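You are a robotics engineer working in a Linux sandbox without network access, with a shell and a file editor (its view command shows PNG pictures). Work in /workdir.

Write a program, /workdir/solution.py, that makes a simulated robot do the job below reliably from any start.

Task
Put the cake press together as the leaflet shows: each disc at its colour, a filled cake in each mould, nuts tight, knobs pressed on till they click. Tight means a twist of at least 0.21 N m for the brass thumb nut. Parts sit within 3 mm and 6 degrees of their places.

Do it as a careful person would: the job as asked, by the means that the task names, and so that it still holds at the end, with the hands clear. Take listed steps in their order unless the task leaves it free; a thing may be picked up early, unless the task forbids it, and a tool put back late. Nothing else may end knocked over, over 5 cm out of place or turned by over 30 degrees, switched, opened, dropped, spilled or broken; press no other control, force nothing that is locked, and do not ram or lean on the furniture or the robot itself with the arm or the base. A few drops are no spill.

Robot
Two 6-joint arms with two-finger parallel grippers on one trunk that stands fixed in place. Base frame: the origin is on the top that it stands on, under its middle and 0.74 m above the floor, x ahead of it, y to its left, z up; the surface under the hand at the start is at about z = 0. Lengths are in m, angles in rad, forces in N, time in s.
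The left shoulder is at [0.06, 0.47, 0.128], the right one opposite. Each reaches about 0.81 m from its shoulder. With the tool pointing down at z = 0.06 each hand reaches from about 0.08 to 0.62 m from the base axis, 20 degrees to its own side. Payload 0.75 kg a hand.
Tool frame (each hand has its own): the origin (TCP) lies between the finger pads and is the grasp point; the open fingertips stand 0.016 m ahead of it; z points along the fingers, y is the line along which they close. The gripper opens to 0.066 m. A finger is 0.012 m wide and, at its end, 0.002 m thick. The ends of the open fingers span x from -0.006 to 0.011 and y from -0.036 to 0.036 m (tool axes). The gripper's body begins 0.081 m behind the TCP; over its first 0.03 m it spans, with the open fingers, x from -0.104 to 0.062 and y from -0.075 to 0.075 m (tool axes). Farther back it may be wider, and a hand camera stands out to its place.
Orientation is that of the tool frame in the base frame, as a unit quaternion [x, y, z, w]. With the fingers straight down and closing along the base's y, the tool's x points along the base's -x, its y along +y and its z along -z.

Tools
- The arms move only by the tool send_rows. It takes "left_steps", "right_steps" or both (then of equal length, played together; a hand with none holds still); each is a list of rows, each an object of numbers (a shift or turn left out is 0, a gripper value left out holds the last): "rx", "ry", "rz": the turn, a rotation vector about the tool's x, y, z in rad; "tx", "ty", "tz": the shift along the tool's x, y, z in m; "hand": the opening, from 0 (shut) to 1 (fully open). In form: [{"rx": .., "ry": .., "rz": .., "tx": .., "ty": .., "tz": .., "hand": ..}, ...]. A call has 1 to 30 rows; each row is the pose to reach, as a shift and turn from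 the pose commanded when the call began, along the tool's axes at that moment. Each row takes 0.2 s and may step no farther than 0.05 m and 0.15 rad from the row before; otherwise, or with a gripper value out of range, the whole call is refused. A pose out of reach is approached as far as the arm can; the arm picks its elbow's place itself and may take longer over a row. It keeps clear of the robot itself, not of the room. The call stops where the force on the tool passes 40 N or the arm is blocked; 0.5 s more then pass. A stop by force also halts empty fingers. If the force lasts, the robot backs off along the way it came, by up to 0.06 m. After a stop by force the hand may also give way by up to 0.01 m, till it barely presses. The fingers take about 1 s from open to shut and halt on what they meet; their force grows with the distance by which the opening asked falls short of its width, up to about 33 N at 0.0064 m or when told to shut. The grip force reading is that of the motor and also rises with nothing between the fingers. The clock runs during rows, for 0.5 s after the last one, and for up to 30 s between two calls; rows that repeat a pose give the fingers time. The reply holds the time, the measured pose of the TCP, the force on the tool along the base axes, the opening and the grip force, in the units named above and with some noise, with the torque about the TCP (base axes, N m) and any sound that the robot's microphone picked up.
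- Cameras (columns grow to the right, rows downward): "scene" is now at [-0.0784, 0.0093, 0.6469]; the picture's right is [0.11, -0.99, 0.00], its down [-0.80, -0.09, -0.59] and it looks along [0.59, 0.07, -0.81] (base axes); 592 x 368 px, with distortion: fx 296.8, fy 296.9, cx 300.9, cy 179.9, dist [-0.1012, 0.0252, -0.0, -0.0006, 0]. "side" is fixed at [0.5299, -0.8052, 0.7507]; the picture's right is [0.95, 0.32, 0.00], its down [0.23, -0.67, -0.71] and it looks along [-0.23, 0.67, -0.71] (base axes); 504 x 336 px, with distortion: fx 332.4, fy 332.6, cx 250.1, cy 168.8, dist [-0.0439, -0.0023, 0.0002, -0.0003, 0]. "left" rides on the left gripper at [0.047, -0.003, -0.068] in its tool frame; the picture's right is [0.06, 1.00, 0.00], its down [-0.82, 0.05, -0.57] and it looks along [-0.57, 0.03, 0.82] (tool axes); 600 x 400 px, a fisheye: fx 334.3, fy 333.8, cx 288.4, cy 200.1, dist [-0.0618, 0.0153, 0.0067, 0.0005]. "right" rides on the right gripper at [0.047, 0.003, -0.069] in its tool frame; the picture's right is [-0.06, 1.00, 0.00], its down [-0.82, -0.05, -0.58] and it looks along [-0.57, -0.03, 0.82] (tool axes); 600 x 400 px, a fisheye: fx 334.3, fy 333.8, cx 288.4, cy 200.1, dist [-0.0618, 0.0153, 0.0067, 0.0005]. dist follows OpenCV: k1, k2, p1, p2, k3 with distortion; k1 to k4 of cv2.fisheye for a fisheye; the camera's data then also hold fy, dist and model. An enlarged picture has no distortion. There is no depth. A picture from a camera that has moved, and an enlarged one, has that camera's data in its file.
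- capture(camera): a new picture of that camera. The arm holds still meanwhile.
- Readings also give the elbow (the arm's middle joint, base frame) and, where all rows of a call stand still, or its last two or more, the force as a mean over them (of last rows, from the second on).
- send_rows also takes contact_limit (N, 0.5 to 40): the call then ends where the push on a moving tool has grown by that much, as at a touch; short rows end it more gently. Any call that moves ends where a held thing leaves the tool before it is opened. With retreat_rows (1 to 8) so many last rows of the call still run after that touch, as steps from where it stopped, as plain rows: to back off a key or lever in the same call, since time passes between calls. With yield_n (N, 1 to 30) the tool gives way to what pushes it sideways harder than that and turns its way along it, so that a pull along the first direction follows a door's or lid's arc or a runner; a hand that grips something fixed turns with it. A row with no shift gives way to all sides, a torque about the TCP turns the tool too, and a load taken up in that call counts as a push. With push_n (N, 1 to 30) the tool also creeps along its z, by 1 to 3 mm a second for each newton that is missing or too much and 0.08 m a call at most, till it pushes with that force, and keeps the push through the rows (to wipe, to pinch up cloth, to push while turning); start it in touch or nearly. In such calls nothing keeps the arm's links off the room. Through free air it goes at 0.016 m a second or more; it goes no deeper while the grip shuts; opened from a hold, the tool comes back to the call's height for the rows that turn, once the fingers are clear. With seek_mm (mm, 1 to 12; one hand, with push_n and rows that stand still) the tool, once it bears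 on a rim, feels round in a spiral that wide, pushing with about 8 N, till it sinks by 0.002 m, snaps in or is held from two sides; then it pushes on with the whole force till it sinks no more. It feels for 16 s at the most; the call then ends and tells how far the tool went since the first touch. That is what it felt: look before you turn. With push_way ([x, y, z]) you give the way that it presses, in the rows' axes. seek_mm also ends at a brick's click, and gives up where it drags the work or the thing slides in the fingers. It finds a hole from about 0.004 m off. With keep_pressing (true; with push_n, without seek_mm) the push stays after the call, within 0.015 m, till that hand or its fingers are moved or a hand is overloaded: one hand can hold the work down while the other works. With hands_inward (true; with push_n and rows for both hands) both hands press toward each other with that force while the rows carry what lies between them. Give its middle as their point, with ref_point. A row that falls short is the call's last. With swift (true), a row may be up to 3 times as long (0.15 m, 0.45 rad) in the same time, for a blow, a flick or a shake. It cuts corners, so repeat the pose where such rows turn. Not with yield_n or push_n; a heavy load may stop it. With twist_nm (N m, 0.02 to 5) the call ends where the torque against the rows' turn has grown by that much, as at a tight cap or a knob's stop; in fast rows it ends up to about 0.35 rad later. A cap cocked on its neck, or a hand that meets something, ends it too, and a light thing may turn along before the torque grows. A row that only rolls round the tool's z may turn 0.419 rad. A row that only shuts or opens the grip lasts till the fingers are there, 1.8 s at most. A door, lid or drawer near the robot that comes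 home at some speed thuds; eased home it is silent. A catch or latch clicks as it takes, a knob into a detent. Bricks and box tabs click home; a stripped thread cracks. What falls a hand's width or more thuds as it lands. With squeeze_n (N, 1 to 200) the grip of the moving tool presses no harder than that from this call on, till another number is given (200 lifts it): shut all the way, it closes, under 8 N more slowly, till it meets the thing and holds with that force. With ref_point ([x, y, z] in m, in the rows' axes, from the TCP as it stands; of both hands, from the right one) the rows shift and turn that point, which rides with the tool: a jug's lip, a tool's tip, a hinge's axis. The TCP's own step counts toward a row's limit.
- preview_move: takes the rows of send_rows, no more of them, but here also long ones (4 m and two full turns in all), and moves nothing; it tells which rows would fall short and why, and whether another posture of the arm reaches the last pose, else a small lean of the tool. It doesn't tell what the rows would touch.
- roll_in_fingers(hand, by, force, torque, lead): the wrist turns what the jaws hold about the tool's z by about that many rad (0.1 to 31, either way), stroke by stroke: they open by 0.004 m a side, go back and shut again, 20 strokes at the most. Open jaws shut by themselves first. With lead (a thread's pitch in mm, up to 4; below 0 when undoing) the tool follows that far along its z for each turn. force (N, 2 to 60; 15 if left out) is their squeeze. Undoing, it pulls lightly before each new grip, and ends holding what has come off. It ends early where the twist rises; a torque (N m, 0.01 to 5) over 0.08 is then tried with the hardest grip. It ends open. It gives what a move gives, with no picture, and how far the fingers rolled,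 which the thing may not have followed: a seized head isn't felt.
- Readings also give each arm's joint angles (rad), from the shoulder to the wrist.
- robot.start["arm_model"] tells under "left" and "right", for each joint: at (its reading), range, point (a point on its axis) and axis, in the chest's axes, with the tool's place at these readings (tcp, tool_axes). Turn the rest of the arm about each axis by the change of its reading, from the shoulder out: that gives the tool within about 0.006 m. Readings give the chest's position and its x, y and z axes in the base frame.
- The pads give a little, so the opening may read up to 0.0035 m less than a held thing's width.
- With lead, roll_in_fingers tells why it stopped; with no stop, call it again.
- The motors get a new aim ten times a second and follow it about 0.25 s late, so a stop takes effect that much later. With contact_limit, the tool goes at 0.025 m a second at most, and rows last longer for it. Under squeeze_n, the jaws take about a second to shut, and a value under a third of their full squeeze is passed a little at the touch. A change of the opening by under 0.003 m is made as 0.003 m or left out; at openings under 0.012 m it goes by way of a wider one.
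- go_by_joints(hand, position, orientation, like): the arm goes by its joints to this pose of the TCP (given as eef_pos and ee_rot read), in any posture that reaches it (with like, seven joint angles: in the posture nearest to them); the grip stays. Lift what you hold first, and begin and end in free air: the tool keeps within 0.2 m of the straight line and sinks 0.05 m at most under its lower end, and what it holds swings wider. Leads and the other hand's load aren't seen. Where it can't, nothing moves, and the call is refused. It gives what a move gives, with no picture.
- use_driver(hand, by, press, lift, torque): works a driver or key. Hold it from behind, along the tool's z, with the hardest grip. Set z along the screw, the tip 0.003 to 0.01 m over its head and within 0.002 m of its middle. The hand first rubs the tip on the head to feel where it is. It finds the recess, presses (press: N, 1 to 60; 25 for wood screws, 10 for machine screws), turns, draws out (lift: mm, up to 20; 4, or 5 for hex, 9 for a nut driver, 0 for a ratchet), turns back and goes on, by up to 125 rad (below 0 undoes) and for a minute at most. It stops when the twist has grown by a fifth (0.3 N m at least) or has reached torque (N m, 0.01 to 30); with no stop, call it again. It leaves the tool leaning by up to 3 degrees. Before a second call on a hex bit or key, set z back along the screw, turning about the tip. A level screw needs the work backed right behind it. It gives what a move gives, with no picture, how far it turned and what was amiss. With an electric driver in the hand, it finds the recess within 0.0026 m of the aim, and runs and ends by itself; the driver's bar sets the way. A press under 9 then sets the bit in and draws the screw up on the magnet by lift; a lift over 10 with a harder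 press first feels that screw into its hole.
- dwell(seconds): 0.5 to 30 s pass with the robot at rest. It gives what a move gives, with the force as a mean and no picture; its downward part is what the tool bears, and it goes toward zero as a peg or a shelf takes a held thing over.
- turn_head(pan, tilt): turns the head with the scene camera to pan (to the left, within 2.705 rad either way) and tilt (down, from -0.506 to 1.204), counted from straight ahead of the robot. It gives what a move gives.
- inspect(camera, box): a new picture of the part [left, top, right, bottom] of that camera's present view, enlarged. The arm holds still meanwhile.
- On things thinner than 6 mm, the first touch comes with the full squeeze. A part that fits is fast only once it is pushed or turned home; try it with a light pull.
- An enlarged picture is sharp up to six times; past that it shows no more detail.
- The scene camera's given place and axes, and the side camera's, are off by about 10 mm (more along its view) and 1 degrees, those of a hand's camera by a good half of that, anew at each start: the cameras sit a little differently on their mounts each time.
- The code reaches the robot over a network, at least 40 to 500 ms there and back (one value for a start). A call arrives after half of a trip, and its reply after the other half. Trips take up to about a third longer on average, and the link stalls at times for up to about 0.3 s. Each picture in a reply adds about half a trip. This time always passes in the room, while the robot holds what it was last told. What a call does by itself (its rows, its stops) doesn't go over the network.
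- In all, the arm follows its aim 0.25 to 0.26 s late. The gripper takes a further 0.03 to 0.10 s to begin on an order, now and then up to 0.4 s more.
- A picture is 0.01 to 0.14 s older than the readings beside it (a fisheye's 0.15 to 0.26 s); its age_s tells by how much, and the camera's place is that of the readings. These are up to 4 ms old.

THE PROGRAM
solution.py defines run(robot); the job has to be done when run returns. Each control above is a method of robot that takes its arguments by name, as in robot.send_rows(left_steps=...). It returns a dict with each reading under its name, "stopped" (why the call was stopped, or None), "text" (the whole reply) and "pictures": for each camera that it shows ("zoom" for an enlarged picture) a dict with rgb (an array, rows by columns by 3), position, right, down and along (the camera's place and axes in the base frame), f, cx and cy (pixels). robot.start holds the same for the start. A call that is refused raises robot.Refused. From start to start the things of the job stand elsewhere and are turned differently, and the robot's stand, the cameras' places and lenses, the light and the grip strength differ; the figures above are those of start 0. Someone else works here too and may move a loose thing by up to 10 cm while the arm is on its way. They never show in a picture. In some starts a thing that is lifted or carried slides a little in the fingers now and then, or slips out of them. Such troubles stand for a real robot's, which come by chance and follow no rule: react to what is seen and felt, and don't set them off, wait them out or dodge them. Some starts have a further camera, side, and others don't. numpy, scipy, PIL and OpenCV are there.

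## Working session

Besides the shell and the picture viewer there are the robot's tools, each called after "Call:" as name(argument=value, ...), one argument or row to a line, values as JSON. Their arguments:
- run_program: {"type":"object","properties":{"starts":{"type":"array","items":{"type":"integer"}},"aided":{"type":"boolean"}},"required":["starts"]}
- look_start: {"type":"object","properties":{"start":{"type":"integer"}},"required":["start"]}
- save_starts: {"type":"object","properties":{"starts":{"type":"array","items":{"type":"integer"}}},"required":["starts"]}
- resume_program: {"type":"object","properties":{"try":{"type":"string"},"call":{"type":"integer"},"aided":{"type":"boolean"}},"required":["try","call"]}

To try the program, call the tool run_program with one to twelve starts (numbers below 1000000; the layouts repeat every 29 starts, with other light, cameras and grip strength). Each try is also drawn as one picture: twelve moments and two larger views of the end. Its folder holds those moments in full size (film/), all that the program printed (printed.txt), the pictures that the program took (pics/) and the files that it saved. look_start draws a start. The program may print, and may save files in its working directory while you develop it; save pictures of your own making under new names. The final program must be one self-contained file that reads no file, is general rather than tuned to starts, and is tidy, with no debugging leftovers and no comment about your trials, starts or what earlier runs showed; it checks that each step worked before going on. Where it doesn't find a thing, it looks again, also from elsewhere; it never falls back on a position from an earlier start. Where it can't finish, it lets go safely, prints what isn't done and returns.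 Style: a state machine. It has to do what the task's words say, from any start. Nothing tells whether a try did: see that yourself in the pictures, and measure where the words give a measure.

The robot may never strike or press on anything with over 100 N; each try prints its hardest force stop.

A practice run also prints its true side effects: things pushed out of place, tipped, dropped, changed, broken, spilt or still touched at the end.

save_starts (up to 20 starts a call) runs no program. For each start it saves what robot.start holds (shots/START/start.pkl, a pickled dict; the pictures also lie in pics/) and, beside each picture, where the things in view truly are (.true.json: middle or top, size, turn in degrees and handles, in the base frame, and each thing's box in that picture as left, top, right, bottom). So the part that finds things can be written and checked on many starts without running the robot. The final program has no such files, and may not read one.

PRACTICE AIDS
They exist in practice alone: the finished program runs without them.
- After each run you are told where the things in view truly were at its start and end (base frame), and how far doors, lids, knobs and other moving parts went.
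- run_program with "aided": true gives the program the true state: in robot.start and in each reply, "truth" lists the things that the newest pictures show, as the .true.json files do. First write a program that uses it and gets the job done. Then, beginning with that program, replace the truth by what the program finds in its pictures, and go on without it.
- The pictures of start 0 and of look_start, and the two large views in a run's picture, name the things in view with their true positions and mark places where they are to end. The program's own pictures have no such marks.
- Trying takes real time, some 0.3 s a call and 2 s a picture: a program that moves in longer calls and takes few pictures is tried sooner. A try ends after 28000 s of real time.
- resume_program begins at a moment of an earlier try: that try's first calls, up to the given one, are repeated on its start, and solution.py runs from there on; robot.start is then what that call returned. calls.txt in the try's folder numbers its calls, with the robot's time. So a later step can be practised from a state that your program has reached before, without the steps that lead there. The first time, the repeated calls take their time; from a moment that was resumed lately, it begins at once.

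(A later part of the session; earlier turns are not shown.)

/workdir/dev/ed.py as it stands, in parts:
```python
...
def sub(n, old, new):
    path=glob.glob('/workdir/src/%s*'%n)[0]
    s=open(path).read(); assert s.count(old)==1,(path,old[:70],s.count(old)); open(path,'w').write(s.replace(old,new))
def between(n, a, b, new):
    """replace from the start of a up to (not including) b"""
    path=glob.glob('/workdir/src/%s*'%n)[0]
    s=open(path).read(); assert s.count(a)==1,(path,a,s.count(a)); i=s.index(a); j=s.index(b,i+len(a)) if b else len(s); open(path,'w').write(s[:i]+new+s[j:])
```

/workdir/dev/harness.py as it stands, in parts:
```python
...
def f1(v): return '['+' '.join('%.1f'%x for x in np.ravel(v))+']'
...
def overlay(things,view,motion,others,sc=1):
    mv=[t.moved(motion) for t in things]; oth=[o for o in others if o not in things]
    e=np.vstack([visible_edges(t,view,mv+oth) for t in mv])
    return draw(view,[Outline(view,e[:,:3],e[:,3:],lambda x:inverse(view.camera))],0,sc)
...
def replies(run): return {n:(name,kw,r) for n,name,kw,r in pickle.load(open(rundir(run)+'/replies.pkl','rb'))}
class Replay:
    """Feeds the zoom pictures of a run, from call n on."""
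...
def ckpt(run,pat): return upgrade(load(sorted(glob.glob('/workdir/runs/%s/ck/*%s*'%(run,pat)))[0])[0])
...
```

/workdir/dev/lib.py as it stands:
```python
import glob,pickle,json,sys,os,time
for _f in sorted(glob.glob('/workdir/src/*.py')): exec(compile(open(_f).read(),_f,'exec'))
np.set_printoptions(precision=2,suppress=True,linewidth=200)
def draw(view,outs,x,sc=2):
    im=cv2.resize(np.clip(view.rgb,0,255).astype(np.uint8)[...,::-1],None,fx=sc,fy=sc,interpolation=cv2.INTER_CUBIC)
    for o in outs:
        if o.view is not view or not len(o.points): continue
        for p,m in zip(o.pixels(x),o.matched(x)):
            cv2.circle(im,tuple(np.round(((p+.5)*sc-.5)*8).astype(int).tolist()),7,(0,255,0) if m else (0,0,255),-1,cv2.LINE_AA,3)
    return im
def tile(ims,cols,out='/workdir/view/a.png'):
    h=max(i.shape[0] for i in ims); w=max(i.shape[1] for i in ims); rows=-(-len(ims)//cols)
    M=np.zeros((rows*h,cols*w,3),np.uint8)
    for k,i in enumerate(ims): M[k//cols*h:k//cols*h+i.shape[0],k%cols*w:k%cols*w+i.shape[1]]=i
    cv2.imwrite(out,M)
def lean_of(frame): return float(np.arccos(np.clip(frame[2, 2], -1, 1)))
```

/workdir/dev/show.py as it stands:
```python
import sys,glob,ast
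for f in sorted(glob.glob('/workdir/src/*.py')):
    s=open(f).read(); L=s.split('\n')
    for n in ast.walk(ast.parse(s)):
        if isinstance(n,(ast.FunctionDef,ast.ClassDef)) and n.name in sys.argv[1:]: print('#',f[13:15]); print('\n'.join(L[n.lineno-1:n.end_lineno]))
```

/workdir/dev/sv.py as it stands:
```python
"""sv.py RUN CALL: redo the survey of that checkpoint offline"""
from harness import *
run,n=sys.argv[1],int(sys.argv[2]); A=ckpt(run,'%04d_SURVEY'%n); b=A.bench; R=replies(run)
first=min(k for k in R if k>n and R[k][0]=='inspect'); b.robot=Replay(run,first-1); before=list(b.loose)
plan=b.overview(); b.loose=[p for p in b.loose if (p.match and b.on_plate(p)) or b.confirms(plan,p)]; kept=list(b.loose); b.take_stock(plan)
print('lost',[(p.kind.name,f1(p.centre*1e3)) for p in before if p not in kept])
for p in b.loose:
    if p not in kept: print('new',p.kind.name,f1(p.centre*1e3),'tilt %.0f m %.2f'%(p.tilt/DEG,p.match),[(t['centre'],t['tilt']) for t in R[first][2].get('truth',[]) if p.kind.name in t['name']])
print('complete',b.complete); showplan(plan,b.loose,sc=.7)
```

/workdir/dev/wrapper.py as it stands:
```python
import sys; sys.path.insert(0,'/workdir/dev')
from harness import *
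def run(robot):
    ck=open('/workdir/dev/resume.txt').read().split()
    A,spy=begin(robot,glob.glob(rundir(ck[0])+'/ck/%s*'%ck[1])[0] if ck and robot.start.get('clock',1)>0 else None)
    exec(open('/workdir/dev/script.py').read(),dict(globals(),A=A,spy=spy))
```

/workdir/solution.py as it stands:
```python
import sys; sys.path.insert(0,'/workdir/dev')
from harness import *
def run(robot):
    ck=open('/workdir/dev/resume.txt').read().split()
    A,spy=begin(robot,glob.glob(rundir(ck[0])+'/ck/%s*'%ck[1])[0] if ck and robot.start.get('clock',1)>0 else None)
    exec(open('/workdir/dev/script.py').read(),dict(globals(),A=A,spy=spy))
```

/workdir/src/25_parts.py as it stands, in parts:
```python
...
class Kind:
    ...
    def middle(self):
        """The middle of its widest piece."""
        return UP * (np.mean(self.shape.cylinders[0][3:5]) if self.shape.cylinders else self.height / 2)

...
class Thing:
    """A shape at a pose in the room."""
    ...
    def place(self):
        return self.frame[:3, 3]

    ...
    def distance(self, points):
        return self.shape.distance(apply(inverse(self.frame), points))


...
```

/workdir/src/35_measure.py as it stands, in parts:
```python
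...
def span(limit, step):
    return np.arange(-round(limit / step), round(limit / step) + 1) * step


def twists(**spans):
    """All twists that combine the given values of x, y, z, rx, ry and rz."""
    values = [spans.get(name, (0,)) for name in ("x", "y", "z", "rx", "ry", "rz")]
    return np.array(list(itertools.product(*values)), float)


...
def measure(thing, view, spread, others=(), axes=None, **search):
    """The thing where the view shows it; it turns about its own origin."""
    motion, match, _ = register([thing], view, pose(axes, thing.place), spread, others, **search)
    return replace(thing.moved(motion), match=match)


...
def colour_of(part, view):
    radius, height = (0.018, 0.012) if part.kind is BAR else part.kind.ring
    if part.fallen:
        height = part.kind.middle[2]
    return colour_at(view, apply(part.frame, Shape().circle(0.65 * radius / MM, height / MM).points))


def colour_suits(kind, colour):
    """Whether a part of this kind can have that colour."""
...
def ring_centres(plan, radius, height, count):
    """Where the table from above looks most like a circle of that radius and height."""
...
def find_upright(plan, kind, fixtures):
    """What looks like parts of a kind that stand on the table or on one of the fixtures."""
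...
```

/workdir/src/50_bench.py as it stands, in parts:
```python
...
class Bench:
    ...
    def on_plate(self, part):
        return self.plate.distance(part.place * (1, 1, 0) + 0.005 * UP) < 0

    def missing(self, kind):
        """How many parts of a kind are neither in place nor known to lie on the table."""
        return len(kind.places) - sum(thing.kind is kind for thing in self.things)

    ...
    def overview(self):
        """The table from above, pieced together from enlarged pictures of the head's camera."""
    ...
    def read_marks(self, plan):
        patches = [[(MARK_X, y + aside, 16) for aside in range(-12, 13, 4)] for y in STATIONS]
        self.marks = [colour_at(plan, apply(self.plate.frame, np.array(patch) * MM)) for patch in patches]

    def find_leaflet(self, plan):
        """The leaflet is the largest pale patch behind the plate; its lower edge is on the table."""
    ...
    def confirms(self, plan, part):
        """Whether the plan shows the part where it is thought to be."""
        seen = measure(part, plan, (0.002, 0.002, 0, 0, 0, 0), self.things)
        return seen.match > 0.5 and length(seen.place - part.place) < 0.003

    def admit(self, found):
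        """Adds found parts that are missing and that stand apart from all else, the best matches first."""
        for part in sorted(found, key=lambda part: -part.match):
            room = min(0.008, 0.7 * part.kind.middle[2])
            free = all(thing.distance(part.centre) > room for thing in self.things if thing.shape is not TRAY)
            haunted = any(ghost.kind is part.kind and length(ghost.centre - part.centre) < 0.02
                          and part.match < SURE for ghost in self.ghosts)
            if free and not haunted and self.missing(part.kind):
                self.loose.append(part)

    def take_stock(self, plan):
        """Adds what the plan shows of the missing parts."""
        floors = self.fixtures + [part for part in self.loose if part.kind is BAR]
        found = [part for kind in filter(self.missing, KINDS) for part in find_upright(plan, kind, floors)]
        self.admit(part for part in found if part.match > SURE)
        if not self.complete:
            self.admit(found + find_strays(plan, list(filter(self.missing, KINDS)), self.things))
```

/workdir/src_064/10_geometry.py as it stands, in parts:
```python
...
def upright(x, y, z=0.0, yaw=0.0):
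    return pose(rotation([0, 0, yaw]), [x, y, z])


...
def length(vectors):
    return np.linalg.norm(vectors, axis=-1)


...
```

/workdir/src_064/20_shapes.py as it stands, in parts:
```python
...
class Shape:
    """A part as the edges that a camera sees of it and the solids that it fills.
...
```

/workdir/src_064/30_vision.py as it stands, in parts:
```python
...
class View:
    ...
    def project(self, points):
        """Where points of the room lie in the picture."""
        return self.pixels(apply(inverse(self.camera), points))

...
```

```bash
cd /workdir/dev; cat harness.py; ls /tmp/dev_runs; ls ../runs/065_start163/ck | head -50; grep -n -i "setback\|SURVEY" ../runs/065_start163/printed.txt | head -40
```

```text
"""Development wrapper: log.txt, overlays (ov/), checkpoints (ck/NCALL_STATE.pkl)."""
import sys; sys.path.insert(0,'/workdir/dev')
import lib,io,traceback
from lib import *
CONST={k:v for k,v in vars(lib).items() if isinstance(v,(Kind,Shape))}
CONST.update({k.name+'.shape':k.shape for k in KINDS})
LEVELS={}
class P(pickle.Pickler):
    def persistent_id(s,o):
        if isinstance(o,Spy): return 'robot'
        if isinstance(o,lib.State): return 'State.'+o.name
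        if isinstance(o,np.ndarray) and o.ndim==3 and o.shape[0]>800 and o.min()<0:
            f=LEVELS.get(id(o))
            if not f: f=LEVELS[id(o)]='/workdir/view/levels_%d.npy'%time.time_ns(); np.save(f,o.astype(np.float16))
            return f
        for k,v in CONST.items():
            if v is o: return k
class U(pickle.Unpickler):
    robot=None
    def persistent_load(s,k):
        if k.endswith('.npy'):
            if k not in LEVELS: LEVELS[k]=np.load(k).astype(np.float32); LEVELS[id(LEVELS[k])]=k
            return LEVELS[k]
        return s.robot if k=='robot' else lib.State[k[6:]] if k.startswith('State.') else CONST[k]
def save(o,f): P(open(f,'wb')).dump(o)
def load(f,robot=None): u=U(open(f,'rb')); u.robot=robot; return u.load()
LOGF=None
def log(*a):
    print(*a,file=LOGF or sys.stdout,flush=True)
def f1(v): return '['+' '.join('%.1f'%x for x in np.ravel(v))+']'
KNOWN=('stops so far','clock','left_','right_','chest','head pan','left joints','right joints')
class Spy:
    def __init__(s,robot,n=0): s.r=robot; s.n=n; s.start=robot.start; s.Refused=robot.Refused; s.clock=0; s.truth=None; s.replies=[]
    def __getattr__(s,name):
        def call(**kw):
            r=getattr(s.r,name)(**kw); s.n+=name!='preview_move'; s.clock=r.get('clock',s.clock); s.last=r
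            if r.get('truth') and r.get('pictures'): s.truth=r['truth']
            s.replies.append((s.n,name,kw,{k:v for k,v in r.items() if k!='pictures'}))
            if name not in('capture','inspect'):
                x=[l for l in r['text'].split('\n') if l.strip() and not l.startswith(KNOWN)]
                if x: log('    #%d %s:'%(s.n,name),' / '.join(x)[:600])
            return r
        return call
_reg=lib.register; NOV=[0]
def register(things,view,pivot,spread,others=(),trials=None,blur=2.0,tries=1):
    r=_reg(things,view,pivot,spread,others,trials,blur,tries)
    if view.size[0]<1000 and LOGF and not QUIET[0] and sys._getframe(1).f_code.co_name!='best_rest':
        NOV[0]+=1; t=things[0]; name=t.kind.name if t.kind else 'plate' if len(things)==1 else 'all'
        log('    ov%d %s %s m=%.2f'%(NOV[0],sys._getframe(2 if sys._getframe(1).f_code.co_name=='measure' else 1).f_code.co_name,name,r[1]),f1(difference(inverse(pivot)@r[0]@pivot,np.eye(4))*1000))
        cv2.imwrite('ov/%d.jpg'%NOV[0],overlay(things,view,r[0],others))
        v=object.__new__(View); v.__dict__.update(view.__dict__,_directions={},rgb=view.rgb.astype(np.float16))
        save((things,v,pivot,spread,others,trials,blur,tries),'ov/%d.pkl'%NOV[0])
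    return r
QUIET=[False]
def loadov(f):
    a=list(load(f)); a[1].rgb=a[1].rgb.astype(np.float32); return a
def overlay(things,view,motion,others,sc=1):
    mv=[t.moved(motion) for t in things]; oth=[o for o in others if o not in things]
    e=np.vstack([visible_edges(t,view,mv+oth) for t in mv])
    return draw(view,[Outline(view,e[:,:3],e[:,3:],lambda x:inverse(view.camera))],0,sc)
lib.register=register
def begin(robot,ck=None):
    global LOGF
    LOGF=open('log.txt','w')
    for d in('ov','ck'):
        t='/tmp/dev_runs/%s_%d/%s'%(os.path.basename(os.getcwd()),time.time(),d); os.makedirs(t,exist_ok=True); os.symlink(t,d)
    if ck:
        spy=Spy(robot,int(os.path.basename(ck).split('_')[0])); A,spy.start=load(ck,spy)
        upgrade(A)
        for k,v in dict(failures=Counter(),nudges=0,tight=False).items(): A.__dict__.setdefault(k,v)
    else: spy=Spy(robot); A=Assembly(spy)
    return A,spy
def go(A,spy,until=lambda A:False):
    try:
        while A.state is not State.DONE and not until(A):
            st=A.state; slim={'pictures':{'scene':spy.start['pictures']['scene']}}
            save((A,slim),'ck/%04d_%s.pkl'%(spy.n,st.name)); t=time.process_time(); n=spy.n
            so=sys.stdout; sys.stdout=buf=io.StringIO()
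            try: A.step()
            finally: sys.stdout=so
            if buf.getvalue(): print(buf.getvalue(),end=''); log('!!',buf.getvalue().strip())
            x=''
            if st is State.CHOOSE and A.state is State.APPROACH:
                T=A.transfer; x='%s %d %s %s from %s lean %.0f cost %.1f'%(A.job[0].name,A.job[1],T.pick.arm.hand,'final' if T.final else 'to '+f1(T.goal[:2,3]*1000),f1(T.part.place*1000),180-lean_of(T.pick.tool)/DEG,T.cost)
            elif A.arm and A.arm.held: x='w=%.1f part-goal %s'%(A.arm.opening*1000,f1(((A.arm.tool@A.arm.held.frame)[:3,3]-A.transfer.goal[:3,3])*1000))
            elif st in(State.VERIFY,State.VERIFY_CAKE): x='part-goal %s tilt %.1f'%(f1((A.transfer.part.place-A.transfer.goal[:3,3])*1000),lean_of(A.transfer.part.frame)/DEG)+' '+truth_near(spy,A.job[0].name,A.transfer.goal[:3,3]+A.job[0].height/2*UP)
            log('%s%s #%d t=%.0f cpu=%.1f'%('' if st is State.CHOOSE else '  ',st.name,n,spy.clock,time.process_time()-t),x)
        save((A,{'pictures':{'scene':spy.start['pictures']['scene']}}),'ck/%04d_END.pkl'%spy.n)
    except Exception: log(traceback.format_exc()); print(traceback.format_exc()[-600:])
    pickle.dump(spy.replies,open('replies.pkl','wb'))
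def rundir(n): return sorted(glob.glob('/workdir/runs/%s*'%n.rstrip('/')))[0]
def picture(run,n):
    f=[f for f in glob.glob(rundir(run)+'/pics/%03d_*.json'%n) if 'true' not in f][0]
    d=json.load(open(f)); d['rgb']=cv2.imread(f[:-4]+'png')[...,::-1]; return d
def replies(run): return {n:(name,kw,r) for n,name,kw,r in pickle.load(open(rundir(run)+'/replies.pkl','rb'))}
class Replay:
    """Feeds the zoom pictures of a run, from call n on."""
    def __init__(s,run,n=0):
        s.run=run; s.ns=sorted(int(os.path.basename(f).split('_')[0]) for f in glob.glob(rundir(run)+'/pics/*zoom*.png')); s.ns=[k for k in s.ns if k>n]
        s.start={'pictures':{'scene':dict(json.load(open('/workdir/start0/pics/000_scene.json')),rgb=np.zeros((368,592,3)))}}
    def inspect(s,**kw): return {'pictures':{'zoom':picture(s.run,s.ns.pop(0))}}
def showplan(plan,things,out='/workdir/view/a.png',sc=1):
    im=overlay(things,plan,np.eye(4),[]); cv2.imwrite(out,cv2.resize(im,None,fx=sc,fy=sc,interpolation=cv2.INTER_AREA))
def truth_near(spy,name,near):
    T=spy.truth['things'] if isinstance(spy.truth,dict) else spy.truth or []
    c=sorted([t for t in T if name in t['name']],key=lambda t:length(np.array(t['centre'])-near))
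    return 'TRUE %s tilt %s'%(f1((np.array(c[0]['centre'])-near)*1000),c[0]['tilt']) if c else ''
def upgrade(A):
    if A.transfer: A.transfer.__dict__.setdefault('grip',Grip(A.transfer.part.kind,getattr(A.transfer,'lean',0.0)))
    for a in A.arms: a.__dict__.setdefault('clicked',False)
    A.bench.__dict__.setdefault('first_levels',None); A.bench.__dict__.setdefault('ghosts',[])
    if not any(t.shape is MAST for t in A.bench.furniture): A.bench.furniture.append(Thing(MAST,MAST_POSE))
    return A
def ckpt(run,pat): return upgrade(load(sorted(glob.glob('/workdir/runs/%s/ck/*%s*'%(run,pat)))[0])[0])
def at_job(run,job):
    for f in sorted(glob.glob('/workdir/runs/%s/ck/*CHOOSE*'%run)):
        A=load(f)[0]
        if len(A.bench.seated)==JOBS.index(job): return upgrade(A)
def pic_of_call(run,call):
    R=replies(run); ns=sorted({int(os.path.basename(f).split('_')[0]) for f in glob.glob(rundir(run)+'/pics/*.png')}-{0})
    calls=[n for n in sorted(R) if R[n][0] in('capture','inspect')]; assert len(ns)==len(calls),(len(ns),len(calls))
    return picture(run,ns[calls.index(call)])
065_start157_1798819524
065_start158_1798819536
065_start159_1798819525
065_start160_1798819548
065_start161_1798819533
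065_start162_1798819526
065_start163_1798819544
065_start164_1798819536
065_start165_1798819536
065_start166_1798819525
065_start167_1798819547
065_start168_1798819546
0000_CLEAR_VIEW.pkl
0003_SURVEY.pkl
0012_CALIBRATE.pkl
0067_APPROACH.pkl
0067_CHOOSE.pkl
0067_SEARCH.pkl
0073_GRASP.pkl
0076_CARRY.pkl
0085_ALIGN.pkl
0094_LOWER.pkl
0095_RELEASE.pkl
0097_VERIFY.pkl
0098_ACCEPT.pkl
0098_APPROACH.pkl
0098_CHOOSE.pkl
0104_GRASP.pkl
0107_CARRY.pkl
0116_ALIGN.pkl
0126_LOWER.pkl
0127_RELEASE.pkl
0129_VERIFY.pkl
0130_ACCEPT.pkl
0130_APPROACH.pkl
0130_CHOOSE.pkl
0136_GRASP.pkl
0140_CARRY.pkl
0149_ALIGN.pkl
0160_LOWER.pkl
0161_RELEASE.pkl
0163_VERIFY.pkl
0164_ACCEPT.pkl
0164_APPROACH.pkl
0164_CHOOSE.pkl
0171_GRASP.pkl
0174_CARRY.pkl
0183_ALIGN.pkl
0188_ENTER.pkl
0193_LOWER.pkl
0194_RELEASE.pkl
0196_VERIFY.pkl
0197_ACCEPT.pkl
0197_APPROACH.pkl
0197_CHOOSE.pkl
0203_GRASP.pkl
0207_CARRY.pkl
0216_ALIGN.pkl
0223_ENTER.pkl
0228_LOWER.pkl
0229_RELEASE.pkl
0231_VERIFY.pkl
1:Setback in APPROACH: the plunger is not where it was
2:Setback in APPROACH: the plunger is not where it was
3:Setback in APPROACH: the plunger is not where it was
4:Setback in APPROACH: the plunger is not where it was
5:Setback in CARRY: the right arm was stopped: stopped in row 13 (right hand): the held thing left the tool; the commanded pose is now the measured one
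```

```bash
cd /workdir; sed -n 260,626p src/70_machine.py
```

```text
                arm.open(opening)
                pictures.append((arm.capture(), arm.opening))
            arm.geometry.learn_mount(pictures)
            for view in self.lookouts():
                limit = (9 if len(arm.geometry.sightings) < 1 else 3) * DEG
                trials = twists(rx=span(limit, 0.5 * DEG), ry=span(limit, 0.5 * DEG),
                                rz=span(limit / 2, 1.5 * DEG), z=span(limit / 12, 0.012))
                landmarks = [self.bench.plate, *self.bench.loose]
                motion, match, covariance = register(landmarks, view, view.camera, [0.02] * 3 + [0.1] * 3,
                                                     self.bench.things, trials, 3, 3)
                if match > 0.5:
                    arm.geometry.learn(arm.readings, inverse(motion) @ view.camera, covariance)
            if len(arm.geometry.sightings) < 5:
                raise Setback(f"the {arm.hand} hand's camera did not make out the table")
        return State.SEARCH

    def search(self):
        """Looks with the hands for whatever the head has not found."""
        for arm in self.arms:
            if not self.bench.complete:
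                self.use(arm)
                for view in itertools.chain([arm.look()], self.lookouts()):
                    self.bench.take_stock(from_above([view]))
                    if self.bench.complete:
                        break
        return State.CHOOSE

    def choose(self):
        bench = self.bench
        jobs = [job for job in JOBS if job not in bench.seated]
        if not jobs:
            return State.INSPECT
        kind, index = self.job = jobs[0]
        if self.setbacks[self.job] >= PATIENCE:
            return State.GIVE_UP
        parts = [part for part in bench.loose if part.kind is kind]
        if kind is DISC:
            parts = [part for part in parts
                     if np.argmin([hue_gap(part.colour, mark) for mark in bench.marks]) == index]
        if kind is CAKE and self.transfer and self.transfer.part in parts and bench.on_plate(self.transfer.part):
            return State.VIEW_CAKE
        self.transfer = parts and plan_transfer(self.arms, bench, parts, index, self.failures)
        if not self.transfer:
            raise Setback(f"no {kind.name} can be taken")
        return State.APPROACH

    def approach(self):
        self.stance = self.transfer.pick
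        self.use(self.stance.arm)
        self.arm.open(self.stance.opening)
        self.travel(self.arm, self.stance.gate)
        if self.transfer.final and perched(self.transfer.part, self.transfer.goal):
            return State.VERIFY
        if self.find_part():
            self.arm.settle(shifted(self.stance.gate, (0.005 - HOVER) * UP), 1.2 * MM)
            if self.find_part():
                return State.GRASP
        self.setbacks[self.job] += 1
        return State.CHOOSE

    def grasp(self):
        arm, part = self.arm, self.transfer.part
        arm.settle(self.stance.tool, 0.8 * MM)
        arm.shut(part.kind.squeeze)
        if not arm.grips(self.transfer.grip.width):
            raise Setback(f"the fingers missed the {part.kind.name}")
        self.bench.loose.remove(part)
        if part.kind is CAKE:
            part = replace(part, shape=HELD_CAKE, frame=upright(*part.place, yaw_of(arm.tool)))
        arm.held = self.grasped = part.moved(inverse(arm.tool))
        arm.held.frame[1, 3] = 0
        arm.move_straight(shifted(arm.tool, 0.015 * UP))
        return State.BRACE_ROD if self.transfer.brace else State.CARRY

    def brace_rod(self):
        """The other hand rests on the bar and clamps the rod upright, so that the knob's push stays off the cake."""
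        self.travel(self.arm, park_pose(self.arm))
        stance = self.brace = self.transfer.brace
        arm = stance.arm
        arm.open(stance.opening)
        self.travel(arm, stance.gate)
        arm.move_straight(stance.way[1])
        arm.settle(stance.tool, 0.6 * MM)
        arm.sink_till_touch(0.008, 3)
        arm.roll(arm.tool[2, 1] / arm.tool[2, 0], 0.1)
        arm.shut(200)
        if not arm.grips(PLUNGER.width):
            raise Setback("the fingers missed the plunger's rod")
        return State.CARRY if self.arm.held else State.APPROACH

    def carry(self):
        """Takes the part over its goal leg by leg, with a look before each at whether it has slid."""
        arm, transfer = self.arm, self.transfer
        for legs in (1, 2, 3):
            seen = self.find_held(arm.look())
            stance = place_stance(arm, transfer.grip, transfer.goal, transfer.final,
                                  with_brace(self.bench.things, transfer.brace))
            if stance is None:
                raise Setback(f"the {arm.held.kind.name} cannot be set down as it is held")
            self.stance = stance
            if legs == 3 and not seen:
                return State.SET_DOWN
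            self.travel(arm, stance.gate, legs)
        return State.ALIGN

    def align(self):
        arm, kind, final = self.arm, self.arm.held.kind, self.transfer.final
        for _ in range(1 + final):
            view = arm.look()
            if not self.find_held(view):
                return State.SET_DOWN
            self.find_receiver(view)
            arm.settle(self.tool_over(self.aim_point(), (kind.entry - kind.seat) * final + 0.003),
                       (0.5 if final else 2) * MM)
        if final and kind is CAKE:
            return State.SINK_CAKE
        return State.ENTER if final and kind.halts else State.LOWER

    def set_down(self):
        """Feels the way down to the table with a part that is not made out in the fingers."""
        arm = self.arm
        arm.sink_till_touch(arm.tool[2, 3] - self.stance.tool[2, 3])
        self.hand_over()
        return State.RELEASE

    def enter(self):
        """Eases the part onto what takes it, a little aside after each catch, and then centres them together."""
        arm, kind = self.arm, self.arm.held.kind
        aside = rotation(GOLDEN_ANGLE * self.nudges * UP) @ (MM * bool(self.nudges), 0, 0)
        for height in np.subtract(kind.halts, kind.seat):
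            goal = shifted(self.tool_over(self.aim_point(), height), aside)
            arm.settle(goal, 0.6 * MM, 2)
            if arm.tool[2, 3] - goal[2, 3] > 0.003:
                self.nudge(f"the {kind.name} keeps catching on the way down")
                return State.ALIGN
        self.nudges = 0
        arm.settle(self.tool_over(self.transfer.goal, height), 0.5 * MM, 3)
        return State.LOWER

    def lower(self):
        arm, kind, final = self.arm, self.arm.held.kind, self.transfer.final
        goal = self.tool_over(self.transfer.goal if kind.halts else self.aim_point(), kind.perch * final - 0.001)
        arm.move_straight(goal)
        if arm.tool[2, 3] - goal[2, 3] > 0.003:
            if not final:
                return State.SET_DOWN
            arm.settle(goal, 1.5 * MM, 3)
        if arm.tool[2, 3] - goal[2, 3] > 0.004:
            raise Setback(f"the {kind.name} does not go down into its place")
        self.hand_over()
        return State.RELEASE

    def release(self):
        arm, part = self.arm, self.transfer.part
        arm.open(self.stance.opening)
        arm.follow(climb(arm, arm.tool, part.place[2] + part.kind.height + TIP + 0.015))
        if self.brace and self.fastened:
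            self.brace.arm.open(self.brace.opening)
        return State.VERIFY

    def verify(self):
        if self.job[0] is NUT and self.transfer.final and not self.fastened:
            return State.SCREW
        part, seen = self.transfer.part, self.find_placed()
        kind, error = part.kind, seen.place - self.transfer.goal[:3, 3]
        if seen.match > 0.35:
            part.frame = seen.frame
        if not self.fastened:
            if seen.match <= 0.35:
                part.match = 0
                raise Setback(f"the {kind.name} is not where it was put")
            if not self.transfer.final:
                return State.CHOOSE
            if length(error[:2]) > 0.005 or error[2] > kind.perch + 0.004:
                raise Setback(f"the {kind.name} does not sit in its place")
            if kind is KNOB:
                return State.PRESS if self.brace else State.BRACE_ROD
        askew = seen.match > 0.5 and length(self.bench.strays(part, self.job[1])).max() > kind.leeway
        return State.CENTRE if askew and self.nudges < NUDGES else State.ACCEPT

    def sink_cake(self):
        """Lets go of the cake as low as the fingers can open in the mould, so that it has no room to turn over."""
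        arm, goal = self.arm, self.tool_over(self.aim_point(), 0)
        goal[2, 3] += CAKE.entry - 0.0055 - apply(goal, FINGER_BALLS[:, :3])[:, 2].min()
        arm.settle(goal, 0.8 * MM, 3)
        for _ in range(4):
            arm.open(arm.opening + 0.0025)
            arm.shut(CAKE.squeeze)
            if arm.opening < CAKE.width / 2:
                self.hand_over()
                arm.follow(climb(arm, arm.tool, arm.tool[2, 3] + 0.025))
                return State.VIEW_CAKE
            goal[2, 3] = arm.tool[2, 3] + 0.0015
            arm.move_straight(goal)
        raise Setback("the cake does not leave the fingers")

    def view_cake(self):
        """Brings the hand that can look into the mould most steeply over it."""
        mould = self.receiver()
        stance = easiest_pick(self.arms, mould, self.bench.all_but(mould, self.transfer.part))
        if stance is None:
            raise Setback("no hand gets over the mould")
        self.stance = stance
        self.use(stance.arm)
        self.arm.open(stance.opening)
        self.travel(self.arm, shifted(stance.gate, 0.025 * UP))
        return State.VERIFY_CAKE

    def verify_cake(self):
        cake, mould, view = self.transfer.part, self.receiver(), self.arm.look()
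        before = mould.frame
        self.find_receiver(view)
        self.stance = replace(self.stance, way=mould.frame @ inverse(before) @ self.stance.way)
        seen = cake_in(mould, view)
        if seen is None:
            self.bench.loose.remove(cake)
            raise Setback("there is no cake in the mould")
        cake.frame = seen.frame
        error = length(seen.place - self.transfer.goal[:3, 3])
        if self.nudges and seen.match > 0.6 and error < CAKE.leeway:
            return State.ACCEPT
        self.nudges += 1
        if self.nudges <= NUDGES:
            return State.LEVEL_CAKE if seen.match <= 0.6 and self.nudges % 2 else State.CENTRE_CAKE
        if seen.match > 0.5 and error < 0.003:
            return State.ACCEPT
        self.nudges = 0
        raise Setback("the cake does not lie right in its mould")

    def level_cake(self):
        """A cake that hangs askew in its mould looks off centre: the fingertips press that side down."""
        arm, cake, seat = self.arm, self.transfer.part, self.transfer.goal[:3, 3]
        top = self.fingertips_at(seat + 0.012 * unit(cake.place - seat) + (CAKE.height + 0.002) * UP)
        arm.open(0)
        for height in (0.035, 0, 0.035):
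            arm.move_straight(shifted(top, height * UP))
        return State.VIEW_CAKE

    def centre_cake(self):
        """Rocks the mould on its disc to all sides, so that its wall sweeps the cake to the disc's middle."""
        arm, stance, mould, seat = self.arm, self.stance, self.receiver(), self.transfer.goal[:3, 3]
        way, shift = unit(seat - self.transfer.part.place), (seat - mould.place) * (1, 1, 0)
        arm.settle(stance.tool, 0.8 * MM)
        arm.shut(200)
        for quarters in (2, 1, 3, 0):
            side = rotation(quarters * np.pi / 2 * UP) @ way
            rocked = pose(rotation(4 * DEG * np.cross(UP, side)), seat + 0.0012 * side + 0.003 * UP)
            arm.move_straight(rocked @ shifted(stance.tool, shift - seat))
            arm.push(arm.tool, 1.5 * side)
        mould.frame = shifted(mould.frame, shift)
        arm.settle(shifted(stance.tool, shift), 0.8 * MM, 3)
        arm.open(stance.opening)
        arm.move_straight(stance.gate)
        return State.VIEW_CAKE

    def screw(self):
        """Runs the nut down stroke by stroke till it meets the bar."""
        arm = self.arm
        for _ in range(16):
            near = self.regrip_nut() < PITCH + 0.0006
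            arm.shut(200 if near else 12)
            angle = min(arm.limits[1, 5] - 0.03 - arm.joints[5], 4.4 if near else 6)
            reply = arm.roll(angle, 0.15 if near else 0.4, 0.8 * PITCH * angle / (2 * np.pi), twist_nm=0.07)
            if near and reply["stopped"]:
                return State.TIGHTEN
        raise Setback("the nut does not run down")

    def tighten(self):
        """Twists on in small steps till the wrist reads enough torque, or the fingers slip round."""
        arm = self.arm
        self.regrip_nut(PAD[0])
        arm.shut(200)
        joints, torques, reached = arm.joints, [0.0, 0.0], 0.0
        while reached < AIMED_TORQUE and len(torques) < 50:
            joints[5] += 0.018
            torques.append(arm.send([arm.aim(joints, 0)] * 2)[arm.hand + "_moment"][2] - WRIST_FRICTION)
            reached = max(reached, np.mean(torques[-3:]))
        if reached < TIGHT + 0.02:
            raise Setback("the nut is not tight yet")
        self.tight = True
        return State.RELEASE

    def press(self):
        """Bears down on the knob with the fingertips, harder and harder, till it is heard to snap on."""
        arm, knob = self.arm, self.transfer.part
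        top = self.fingertips_at(knob.place + KNOB.height * UP)
        arm.open(0.013)
        arm.settle(shifted(top, 0.008 * UP), 0.6 * MM)
        arm.move_straight(shifted(top, 0.001 * UP))
        start = aim = arm.tool
        for force in range(5, 34, 2):
            if self.fastened or arm.tool[2, 3] < start[2, 3] - 0.007:
                break
            arm.push(aim, -force * UP)
            aim = shifted(aim, difference(start, arm.tool)[:3] * (1, 1, 0))
        arm.move_straight(shifted(top, 0.015 * UP))
        if not self.fastened:
            raise Setback("the knob did not click")
        return State.RELEASE

    def centre(self):
        """Lifts a plunger a little, by its rod or its knob, and lets it down upright in the middle."""
        arm, part, tool = self.arm, self.transfer.part, self.stance.tool
        self.nudges += 1
        arm.settle(shifted(tool, (*self.bench.strays(part, self.job[1]).mean(0), 0)), 0.6 * MM)
        arm.shut(200)
        arm.settle(shifted(tool, 0.003 * UP), 0.5 * MM)
        return State.RELEASE

    def accept(self):
        self.withdraw_brace()
        self.bench.loose.remove(self.transfer.part)
        self.bench.seated[self.job] = self.transfer.part
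        self.failures, self.nudges, self.tight = Counter(), 0, False
        for arm in self.arms:
            arm.clicked = False
        return State.CHOOSE

    def inspect(self):
        """A last look at the whole press, with the hands clear."""
        self.use(None)
        plan = self.bench.overview()
        for (kind, index), part in self.bench.seated.items():
            if kind in (BAR, NUT, KNOB) and not self.bench.confirms(plan, part):
                print(f"Not confirmed by the last look: {kind.name} {index + 1}")
        return State.DONE

    def recover(self):
        """Tries again with a part that is still held, puts it back, or clears the hands for a new look."""
        arm, count = self.arm, self.setbacks[self.job]
        if arm is None:
            return State.SURVEY
        arm.relax()
        if arm.held and not arm.empty and not self.fastened:
            self.withdraw_brace()
            if count % 2 == 0 or count >= PATIENCE:
                goal = resting_place(self.arms, self.bench, self.transfer)
                self.transfer = replace(self.transfer, goal=goal, final=False, brace=None)
            return State.BRACE_ROD if self.transfer.brace else State.CARRY
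        if arm.held and self.fastened:
            self.hand_over()
        arm.held = None
        if self.stance:
            arm.open(self.stance.opening)
        self.withdraw_brace()
        return State.ACCEPT if self.job and self.fastened else State.SURVEY

    def give_up(self):
        """Sets down what is held, clears the hands and tells what is not done."""
        for arm in self.arms:
            with suppress(*self.troubles):
                if arm.held:
                    arm.sink_till_touch()
                    arm.open(self.stance.opening)
                    arm.held = None
        for clear in (self.withdraw_brace, partial(self.use, None)):
            with suppress(*self.troubles):
                clear()
        print("Not done:", ", ".join(f"{kind.name} {index + 1}" for kind, index in JOBS
                                     if (kind, index) not in self.bench.seated))
        return State.DONE


def run(robot):
    assembly = Assembly(robot)
    while assembly.state is not State.DONE:
        assembly.step()
```

```bash
cd /workdir/dev; cat > t163.py <<'E'
from harness import *
run=sys.argv[1]
for n in map(int,sys.argv[2:]):
    A=ckpt(run,'%04d_SURVEY'%n); b=A.bench; R=replies(run)
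    first=min(k for k in R if k>n and R[k][0]=='inspect'); b.robot=Replay(run,first-1)
    fst=b.plate is None
    plan=b.overview(); b.loose=[p for p in b.loose if (p.match and b.on_plate(p)) or b.confirms(plan,p)]
    if fst: b.read_marks(plan); b.find_leaflet(plan)
    print(n,'furniture',[(f1(t.place*1e3)) for t in b.furniture])
    for p in find_upright(plan,PLUNGER,b.fixtures): print('  up',f1(p.centre*1e3),'%.2f'%p.match,p.colour.round(2))
    p=Thing(PLUNGER.shape,upright(.100,-.339),PLUNGER)
    s=measure(p,plan,(0.01,0.01,0,0,0,0),b.fixtures,trials=twists(x=span(.008,.002),y=span(.008,.002)),tries=3)
    print('  true',f1(s.centre*1e3),'%.2f'%s.match,colour_of(s,plan).round(2),colour_suits(PLUNGER,colour_of(s,plan)))
    c=ring_centres(plan,*PLUNGER.ring,2000); d=length(c[:,:2]-s.place[:2]); print('  rank',np.nonzero(d<.01)[0],d[d<.01])
    b.take_stock(plan)
    print('  loose',[(p.kind.name,f1(p.centre*1e3),round(p.match,2)) for p in b.loose if p.kind is PLUNGER])
    px=plan.project(np.array([[.1,-.339,.05]]))[0].astype(int)
    im=overlay([s],plan,np.eye(4),b.fixtures); cv2.imwrite('/workdir/view/a.png',cv2.resize(im[max(px[1]-130,0):px[1]+130,max(px[0]-170,0):px[0]+170],None,fx=2.5,fy=2.5))
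E
ls ../runs/065_start163/ck | grep SURVEY; python t163.py 065_start163 3 561
```

```text
0003_SURVEY.pkl
0561_SURVEY.pkl
0579_SURVEY.pkl
0598_SURVEY.pkl
0617_SURVEY.pkl
0835_SURVEY.pkl
3 furniture ['[0.0 0.0 0.0]', '[-3.0 0.0 105.0]', '[0.0 0.0 0.0]', '[556.4 21.0 0.0]']
  up [99.8 -338.5 6.1] 0.70 [1.09 1.01 0.89]
  up [348.6 -270.3 6.1] 0.78 [1.04 0.97 0.85]
  up [385.7 -119.1 6.1] 0.80 [1.11 1.04 0.91]
  up [599.1 -174.6 22.1] 0.46 [0.99 0.9  0.77]
  true [99.8 -338.5 6.1] 0.70 [1.09 1.01 0.89] True
  rank [6] [0.]
  loose [('plunger', '[385.7 -119.1 6.1]', np.float64(0.8)), ('plunger', '[348.6 -270.3 6.1]', np.float64(0.78)), ('plunger', '[633.5 284.2 26.0]', np.float64(0.73))]
561 furniture ['[0.0 0.0 0.0]', '[-3.0 0.0 105.0]', '[0.0 0.0 0.0]', '[556.4 21.0 0.0]', '[295.5 -428.0 0.0]']
  up [99.8 -338.5 6.1] 0.70 [1.08 1.   0.88]
  up [599.2 -174.6 22.1] 0.46 [0.97 0.89 0.76]
  true [99.8 -338.5 6.1] 0.70 [1.08 1.   0.88] True
  rank [0] [0.]
  loose [('plunger', '[641.8 286.3 26.0]', np.float64(0.72))]
```

```bash
cd /workdir/dev; python sv.py 065_start163 561; grep -n "LEAFLET" ../src/*.py; python show.py Shape | head -90
```

```text
lost []
new plunger [641.8 286.3 26.0] tilt 102 m 0.72 [([0.1, -0.339, 0.057], 0), ([0.25, 0.046, 0.113], 0), ([0.25, -0.035, 0.113], 0)]
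complete True
../src/25_parts.py:74:LEAFLET = Shape().box((-3, 100), (-215, 215), (0, 300))
../src/25_parts.py:75:LEAFLET_LEAN = 33 * DEG
../src/50_bench.py:124:            frame = pose(rotation([0, LEAFLET_LEAN, 0]), [xs[rows[0]], middle, 0])
../src/50_bench.py:125:            self.furniture.append(Thing(LEAFLET, frame))
# 20
class Shape:
    """A part as the edges that a camera sees of it and the solids that it fills.

    Sizes are given in millimetres, in a frame whose origin is the middle of the underside.
    """

    def __init__(self, spacing=2.0, roughness=1.0):
        self.spacing = spacing
        self.roughness = roughness   # how many times farther its edges stray than those of a machined part
        self.points = np.zeros((0, 3))
        self.tangents = np.zeros((0, 3))
        self.walls = []
        self.skin = None
        self.cylinders = []
        self.boxes = []

    def _add(self, points, tangents):
        self.points = np.vstack([self.points, points * MM])
        self.tangents = np.vstack([self.tangents, tangents])
        return self

    def circle(self, radius, z, at=(0, 0)):
        count = max(12, int(2 * np.pi * radius / self.spacing))
        angle = np.arange(count) * 2 * np.pi / count
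        cos, sin = np.cos(angle), np.sin(angle)
        points = np.c_[at[0] + radius * cos, at[1] + radius * sin, np.full(count, z)]
        return self._add(points, np.c_[-sin, cos, np.zeros(count)])

    def lobes(self, radius, depth, count, z):
        """A circle that waves in and out by the depth, so many times."""
        angle = (np.arange(6 * count) + 0.5) * np.pi / (3 * count)
        here, ahead = ((radius + depth * np.cos(count * turn))[:, None] * np.c_[np.cos(turn), np.sin(turn), 0 * turn]
                       for turn in (angle, angle + 1e-4))
        return self._add(here + z * UP, unit(ahead - here))

    def line(self, start, end, spacing=None):
        start, end = np.array(start, float), np.array(end, float)
        count = max(2, int(length(end - start) / (spacing or self.spacing)) - 1)
        share = (np.arange(count)[:, None] + 1) / (count + 1)
        return self._add(start + share * (end - start), np.tile(unit(end - start), (count, 1)))

    def rectangle(self, xs, ys, z, spacing=None):
        corners = [(xs[0], ys[0], z), (xs[1], ys[0], z), (xs[1], ys[1], z), (xs[0], ys[1], z)]
        for index in range(4):
            self.line(corners[index - 1], corners[index], spacing)
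        return self

    def cylinder(self, radius, low, high, at=(0, 0), bore=0.0, outlined=True):
        self.cylinders.append(np.array([at[0], at[1], radius, low, high, bore]) * MM)
        if outlined:
            self.walls.append(np.array([at[0], at[1], radius, low, high]) * MM)
        return self

    def turned(self, radii, heights, squash=1.0):
        """A smooth, rounded body of this profile, which shows no edge but its silhouette."""
        angle = np.arange(0, 360, 3)[:, None] * DEG
        rings = np.broadcast_arrays(radii * np.cos(angle), radii * np.sin(angle) * squash, heights)
        self.skin = np.stack(rings, -1).reshape(-1, 3) * MM
        return self

    def box(self, xs, ys, zs):
        self.boxes.append(np.array([xs, ys, zs], float).T * MM)
        return self

    def outline(self, eye):
        """Points on the edges and silhouettes seen from the eye, and the tangents there."""
        points, tangents = [self.points], [self.tangents]
        for x, y, radius, low, high in self.walls:
            distance = np.hypot(eye[0] - x, eye[1] - y)
            if distance < 1.2 * radius:
                continue
            count = max(1, int((high - low) / (self.spacing * MM)) - 1)
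            heights = low + (np.arange(count) + 1) / (count + 1) * (high - low)
            for side in (-1, 1):
                angle = np.arctan2(eye[1] - y, eye[0] - x) + side * np.arccos(radius / distance)
                foot = [x + radius * np.cos(angle), y + radius * np.sin(angle), 0]
                points.append(foot + heights[:, None] * UP)
                tangents.append(np.tile(side * UP, (count, 1)))
        points, tangents = np.vstack(points), np.vstack(tangents)
        seen = ~self.hides(eye, points, -0.15 * MM)
        points, tangents = points[seen], tangents[seen]
        if self.skin is not None:
            points, tangents = map(np.vstack, zip((points, tangents), self.silhouette(eye)))
        return points, tangents

    def silhouette(self, eye):
        """Evenly spaced points round the smooth body as seen from the eye, and the tangents there."""
        sight = self.skin.mean(0) - eye
        across = np.linalg.svd(sight[None])[2][1:]
```

View /workdir/view/a.png

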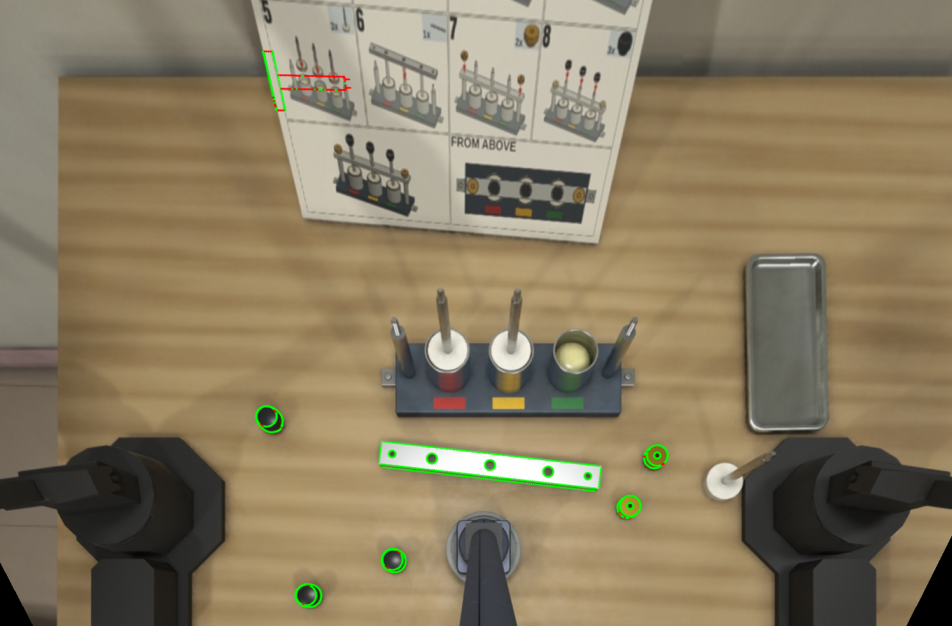

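```bash
cd /workdir/dev; cat > e.py <<'E'
from ed import *
sub('25','LEAFLET = Shape().box((-3, 100), (-215, 215), (0, 300))','LEAFLET = Shape().box((-3, 100), (-245, 245), (0, 300))')
between('50','    def admit(self, found):','    def take_stock','''    def haunted(self, part):
        """Whether a closer look has shown before that no such part is at its place."""
        return any(ghost.kind is part.kind and length(ghost.centre - part.centre) < 0.02 for ghost in self.ghosts)

    def admit(self, found):
        """Adds found parts that are missing and that stand apart from all else, the likeliest first."""
        for part in sorted(found, key=lambda part: (self.haunted(part), -part.match)):
            room = min(0.008, 0.7 * part.kind.middle[2])
            free = all(thing.distance(part.centre) > room for thing in self.things if thing.shape is not TRAY)
            if free and self.missing(part.kind) and (part.match > SURE or not self.haunted(part)):
                self.loose.append(part)

''')
E
cat ed.py; python e.py; tail -22 ../src/50_bench.py; python sv.py 065_start163 561
```

```text
import glob
def sub(n, old, new):
    path=glob.glob('/workdir/src/%s*'%n)[0]
    s=open(path).read(); assert s.count(old)==1,(path,old[:70],s.count(old)); open(path,'w').write(s.replace(old,new))
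def between(n, a, b, new):
    """replace from the start of a up to (not including) b"""
    path=glob.glob('/workdir/src/%s*'%n)[0]
    s=open(path).read(); assert s.count(a)==1,(path,a,s.count(a)); i=s.index(a); j=s.index(b,i+len(a)) if b else len(s); open(path,'w').write(s[:i]+new+s[j:])
        seen = measure(part, plan, (0.002, 0.002, 0, 0, 0, 0), self.things)
        return seen.match > 0.5 and length(seen.place - part.place) < 0.003

    def haunted(self, part):
        """Whether a closer look has shown before that no such part is at its place."""
        return any(ghost.kind is part.kind and length(ghost.centre - part.centre) < 0.02 for ghost in self.ghosts)

    def admit(self, found):
        """Adds found parts that are missing and that stand apart from all else, the likeliest first."""
        for part in sorted(found, key=lambda part: (self.haunted(part), -part.match)):
            room = min(0.008, 0.7 * part.kind.middle[2])
            free = all(thing.distance(part.centre) > room for thing in self.things if thing.shape is not TRAY)
            if free and self.missing(part.kind) and (part.match > SURE or not self.haunted(part)):
                self.loose.append(part)

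    def take_stock(self, plan):
        """Adds what the plan shows of the missing parts."""
        floors = self.fixtures + [part for part in self.loose if part.kind is BAR]
        found = [part for kind in filter(self.missing, KINDS) for part in find_upright(plan, kind, floors)]
        self.admit(part for part in found if part.match > SURE)
        if not self.complete:
            self.admit(found + find_strays(plan, list(filter(self.missing, KINDS)), self.things))
lost []
new plunger [99.8 -338.5 6.1] tilt 0 m 0.70 [([0.1, -0.339, 0.057], 0), ([0.25, 0.046, 0.113], 0), ([0.25, -0.035, 0.113], 0)]
complete True
```

```bash
cd /workdir; cd dev; python build.py /tmp/s.py; cat script.py resume.txt; diff wrapper.py ../solution.py && echo wrapper; df -h /tmp /workdir | cat; du -sh /workdir /tmp/dev_runs
```

```text
2465 lines
go(A,spy,lambda A:A.job and A.setbacks[A.job]>=6)
wrapper
Filesystem      Size  Used Avail Use% Mounted on
/dev/vda        252G   16G   66G  19% /
/dev/vda        252G   16G   66G  19% /
3.0G	/workdir
11G	/tmp/dev_runs
```

```bash
cd /workdir/dev; echo 'go(A,spy)' > script.py; rm -rf /tmp/dev_runs/065_start15[79]_*/ov /tmp/dev_runs/065_start16[0-7]_*/ov; du -sh /tmp/dev_runs
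```

```text
2.8G	/tmp/dev_runs
```

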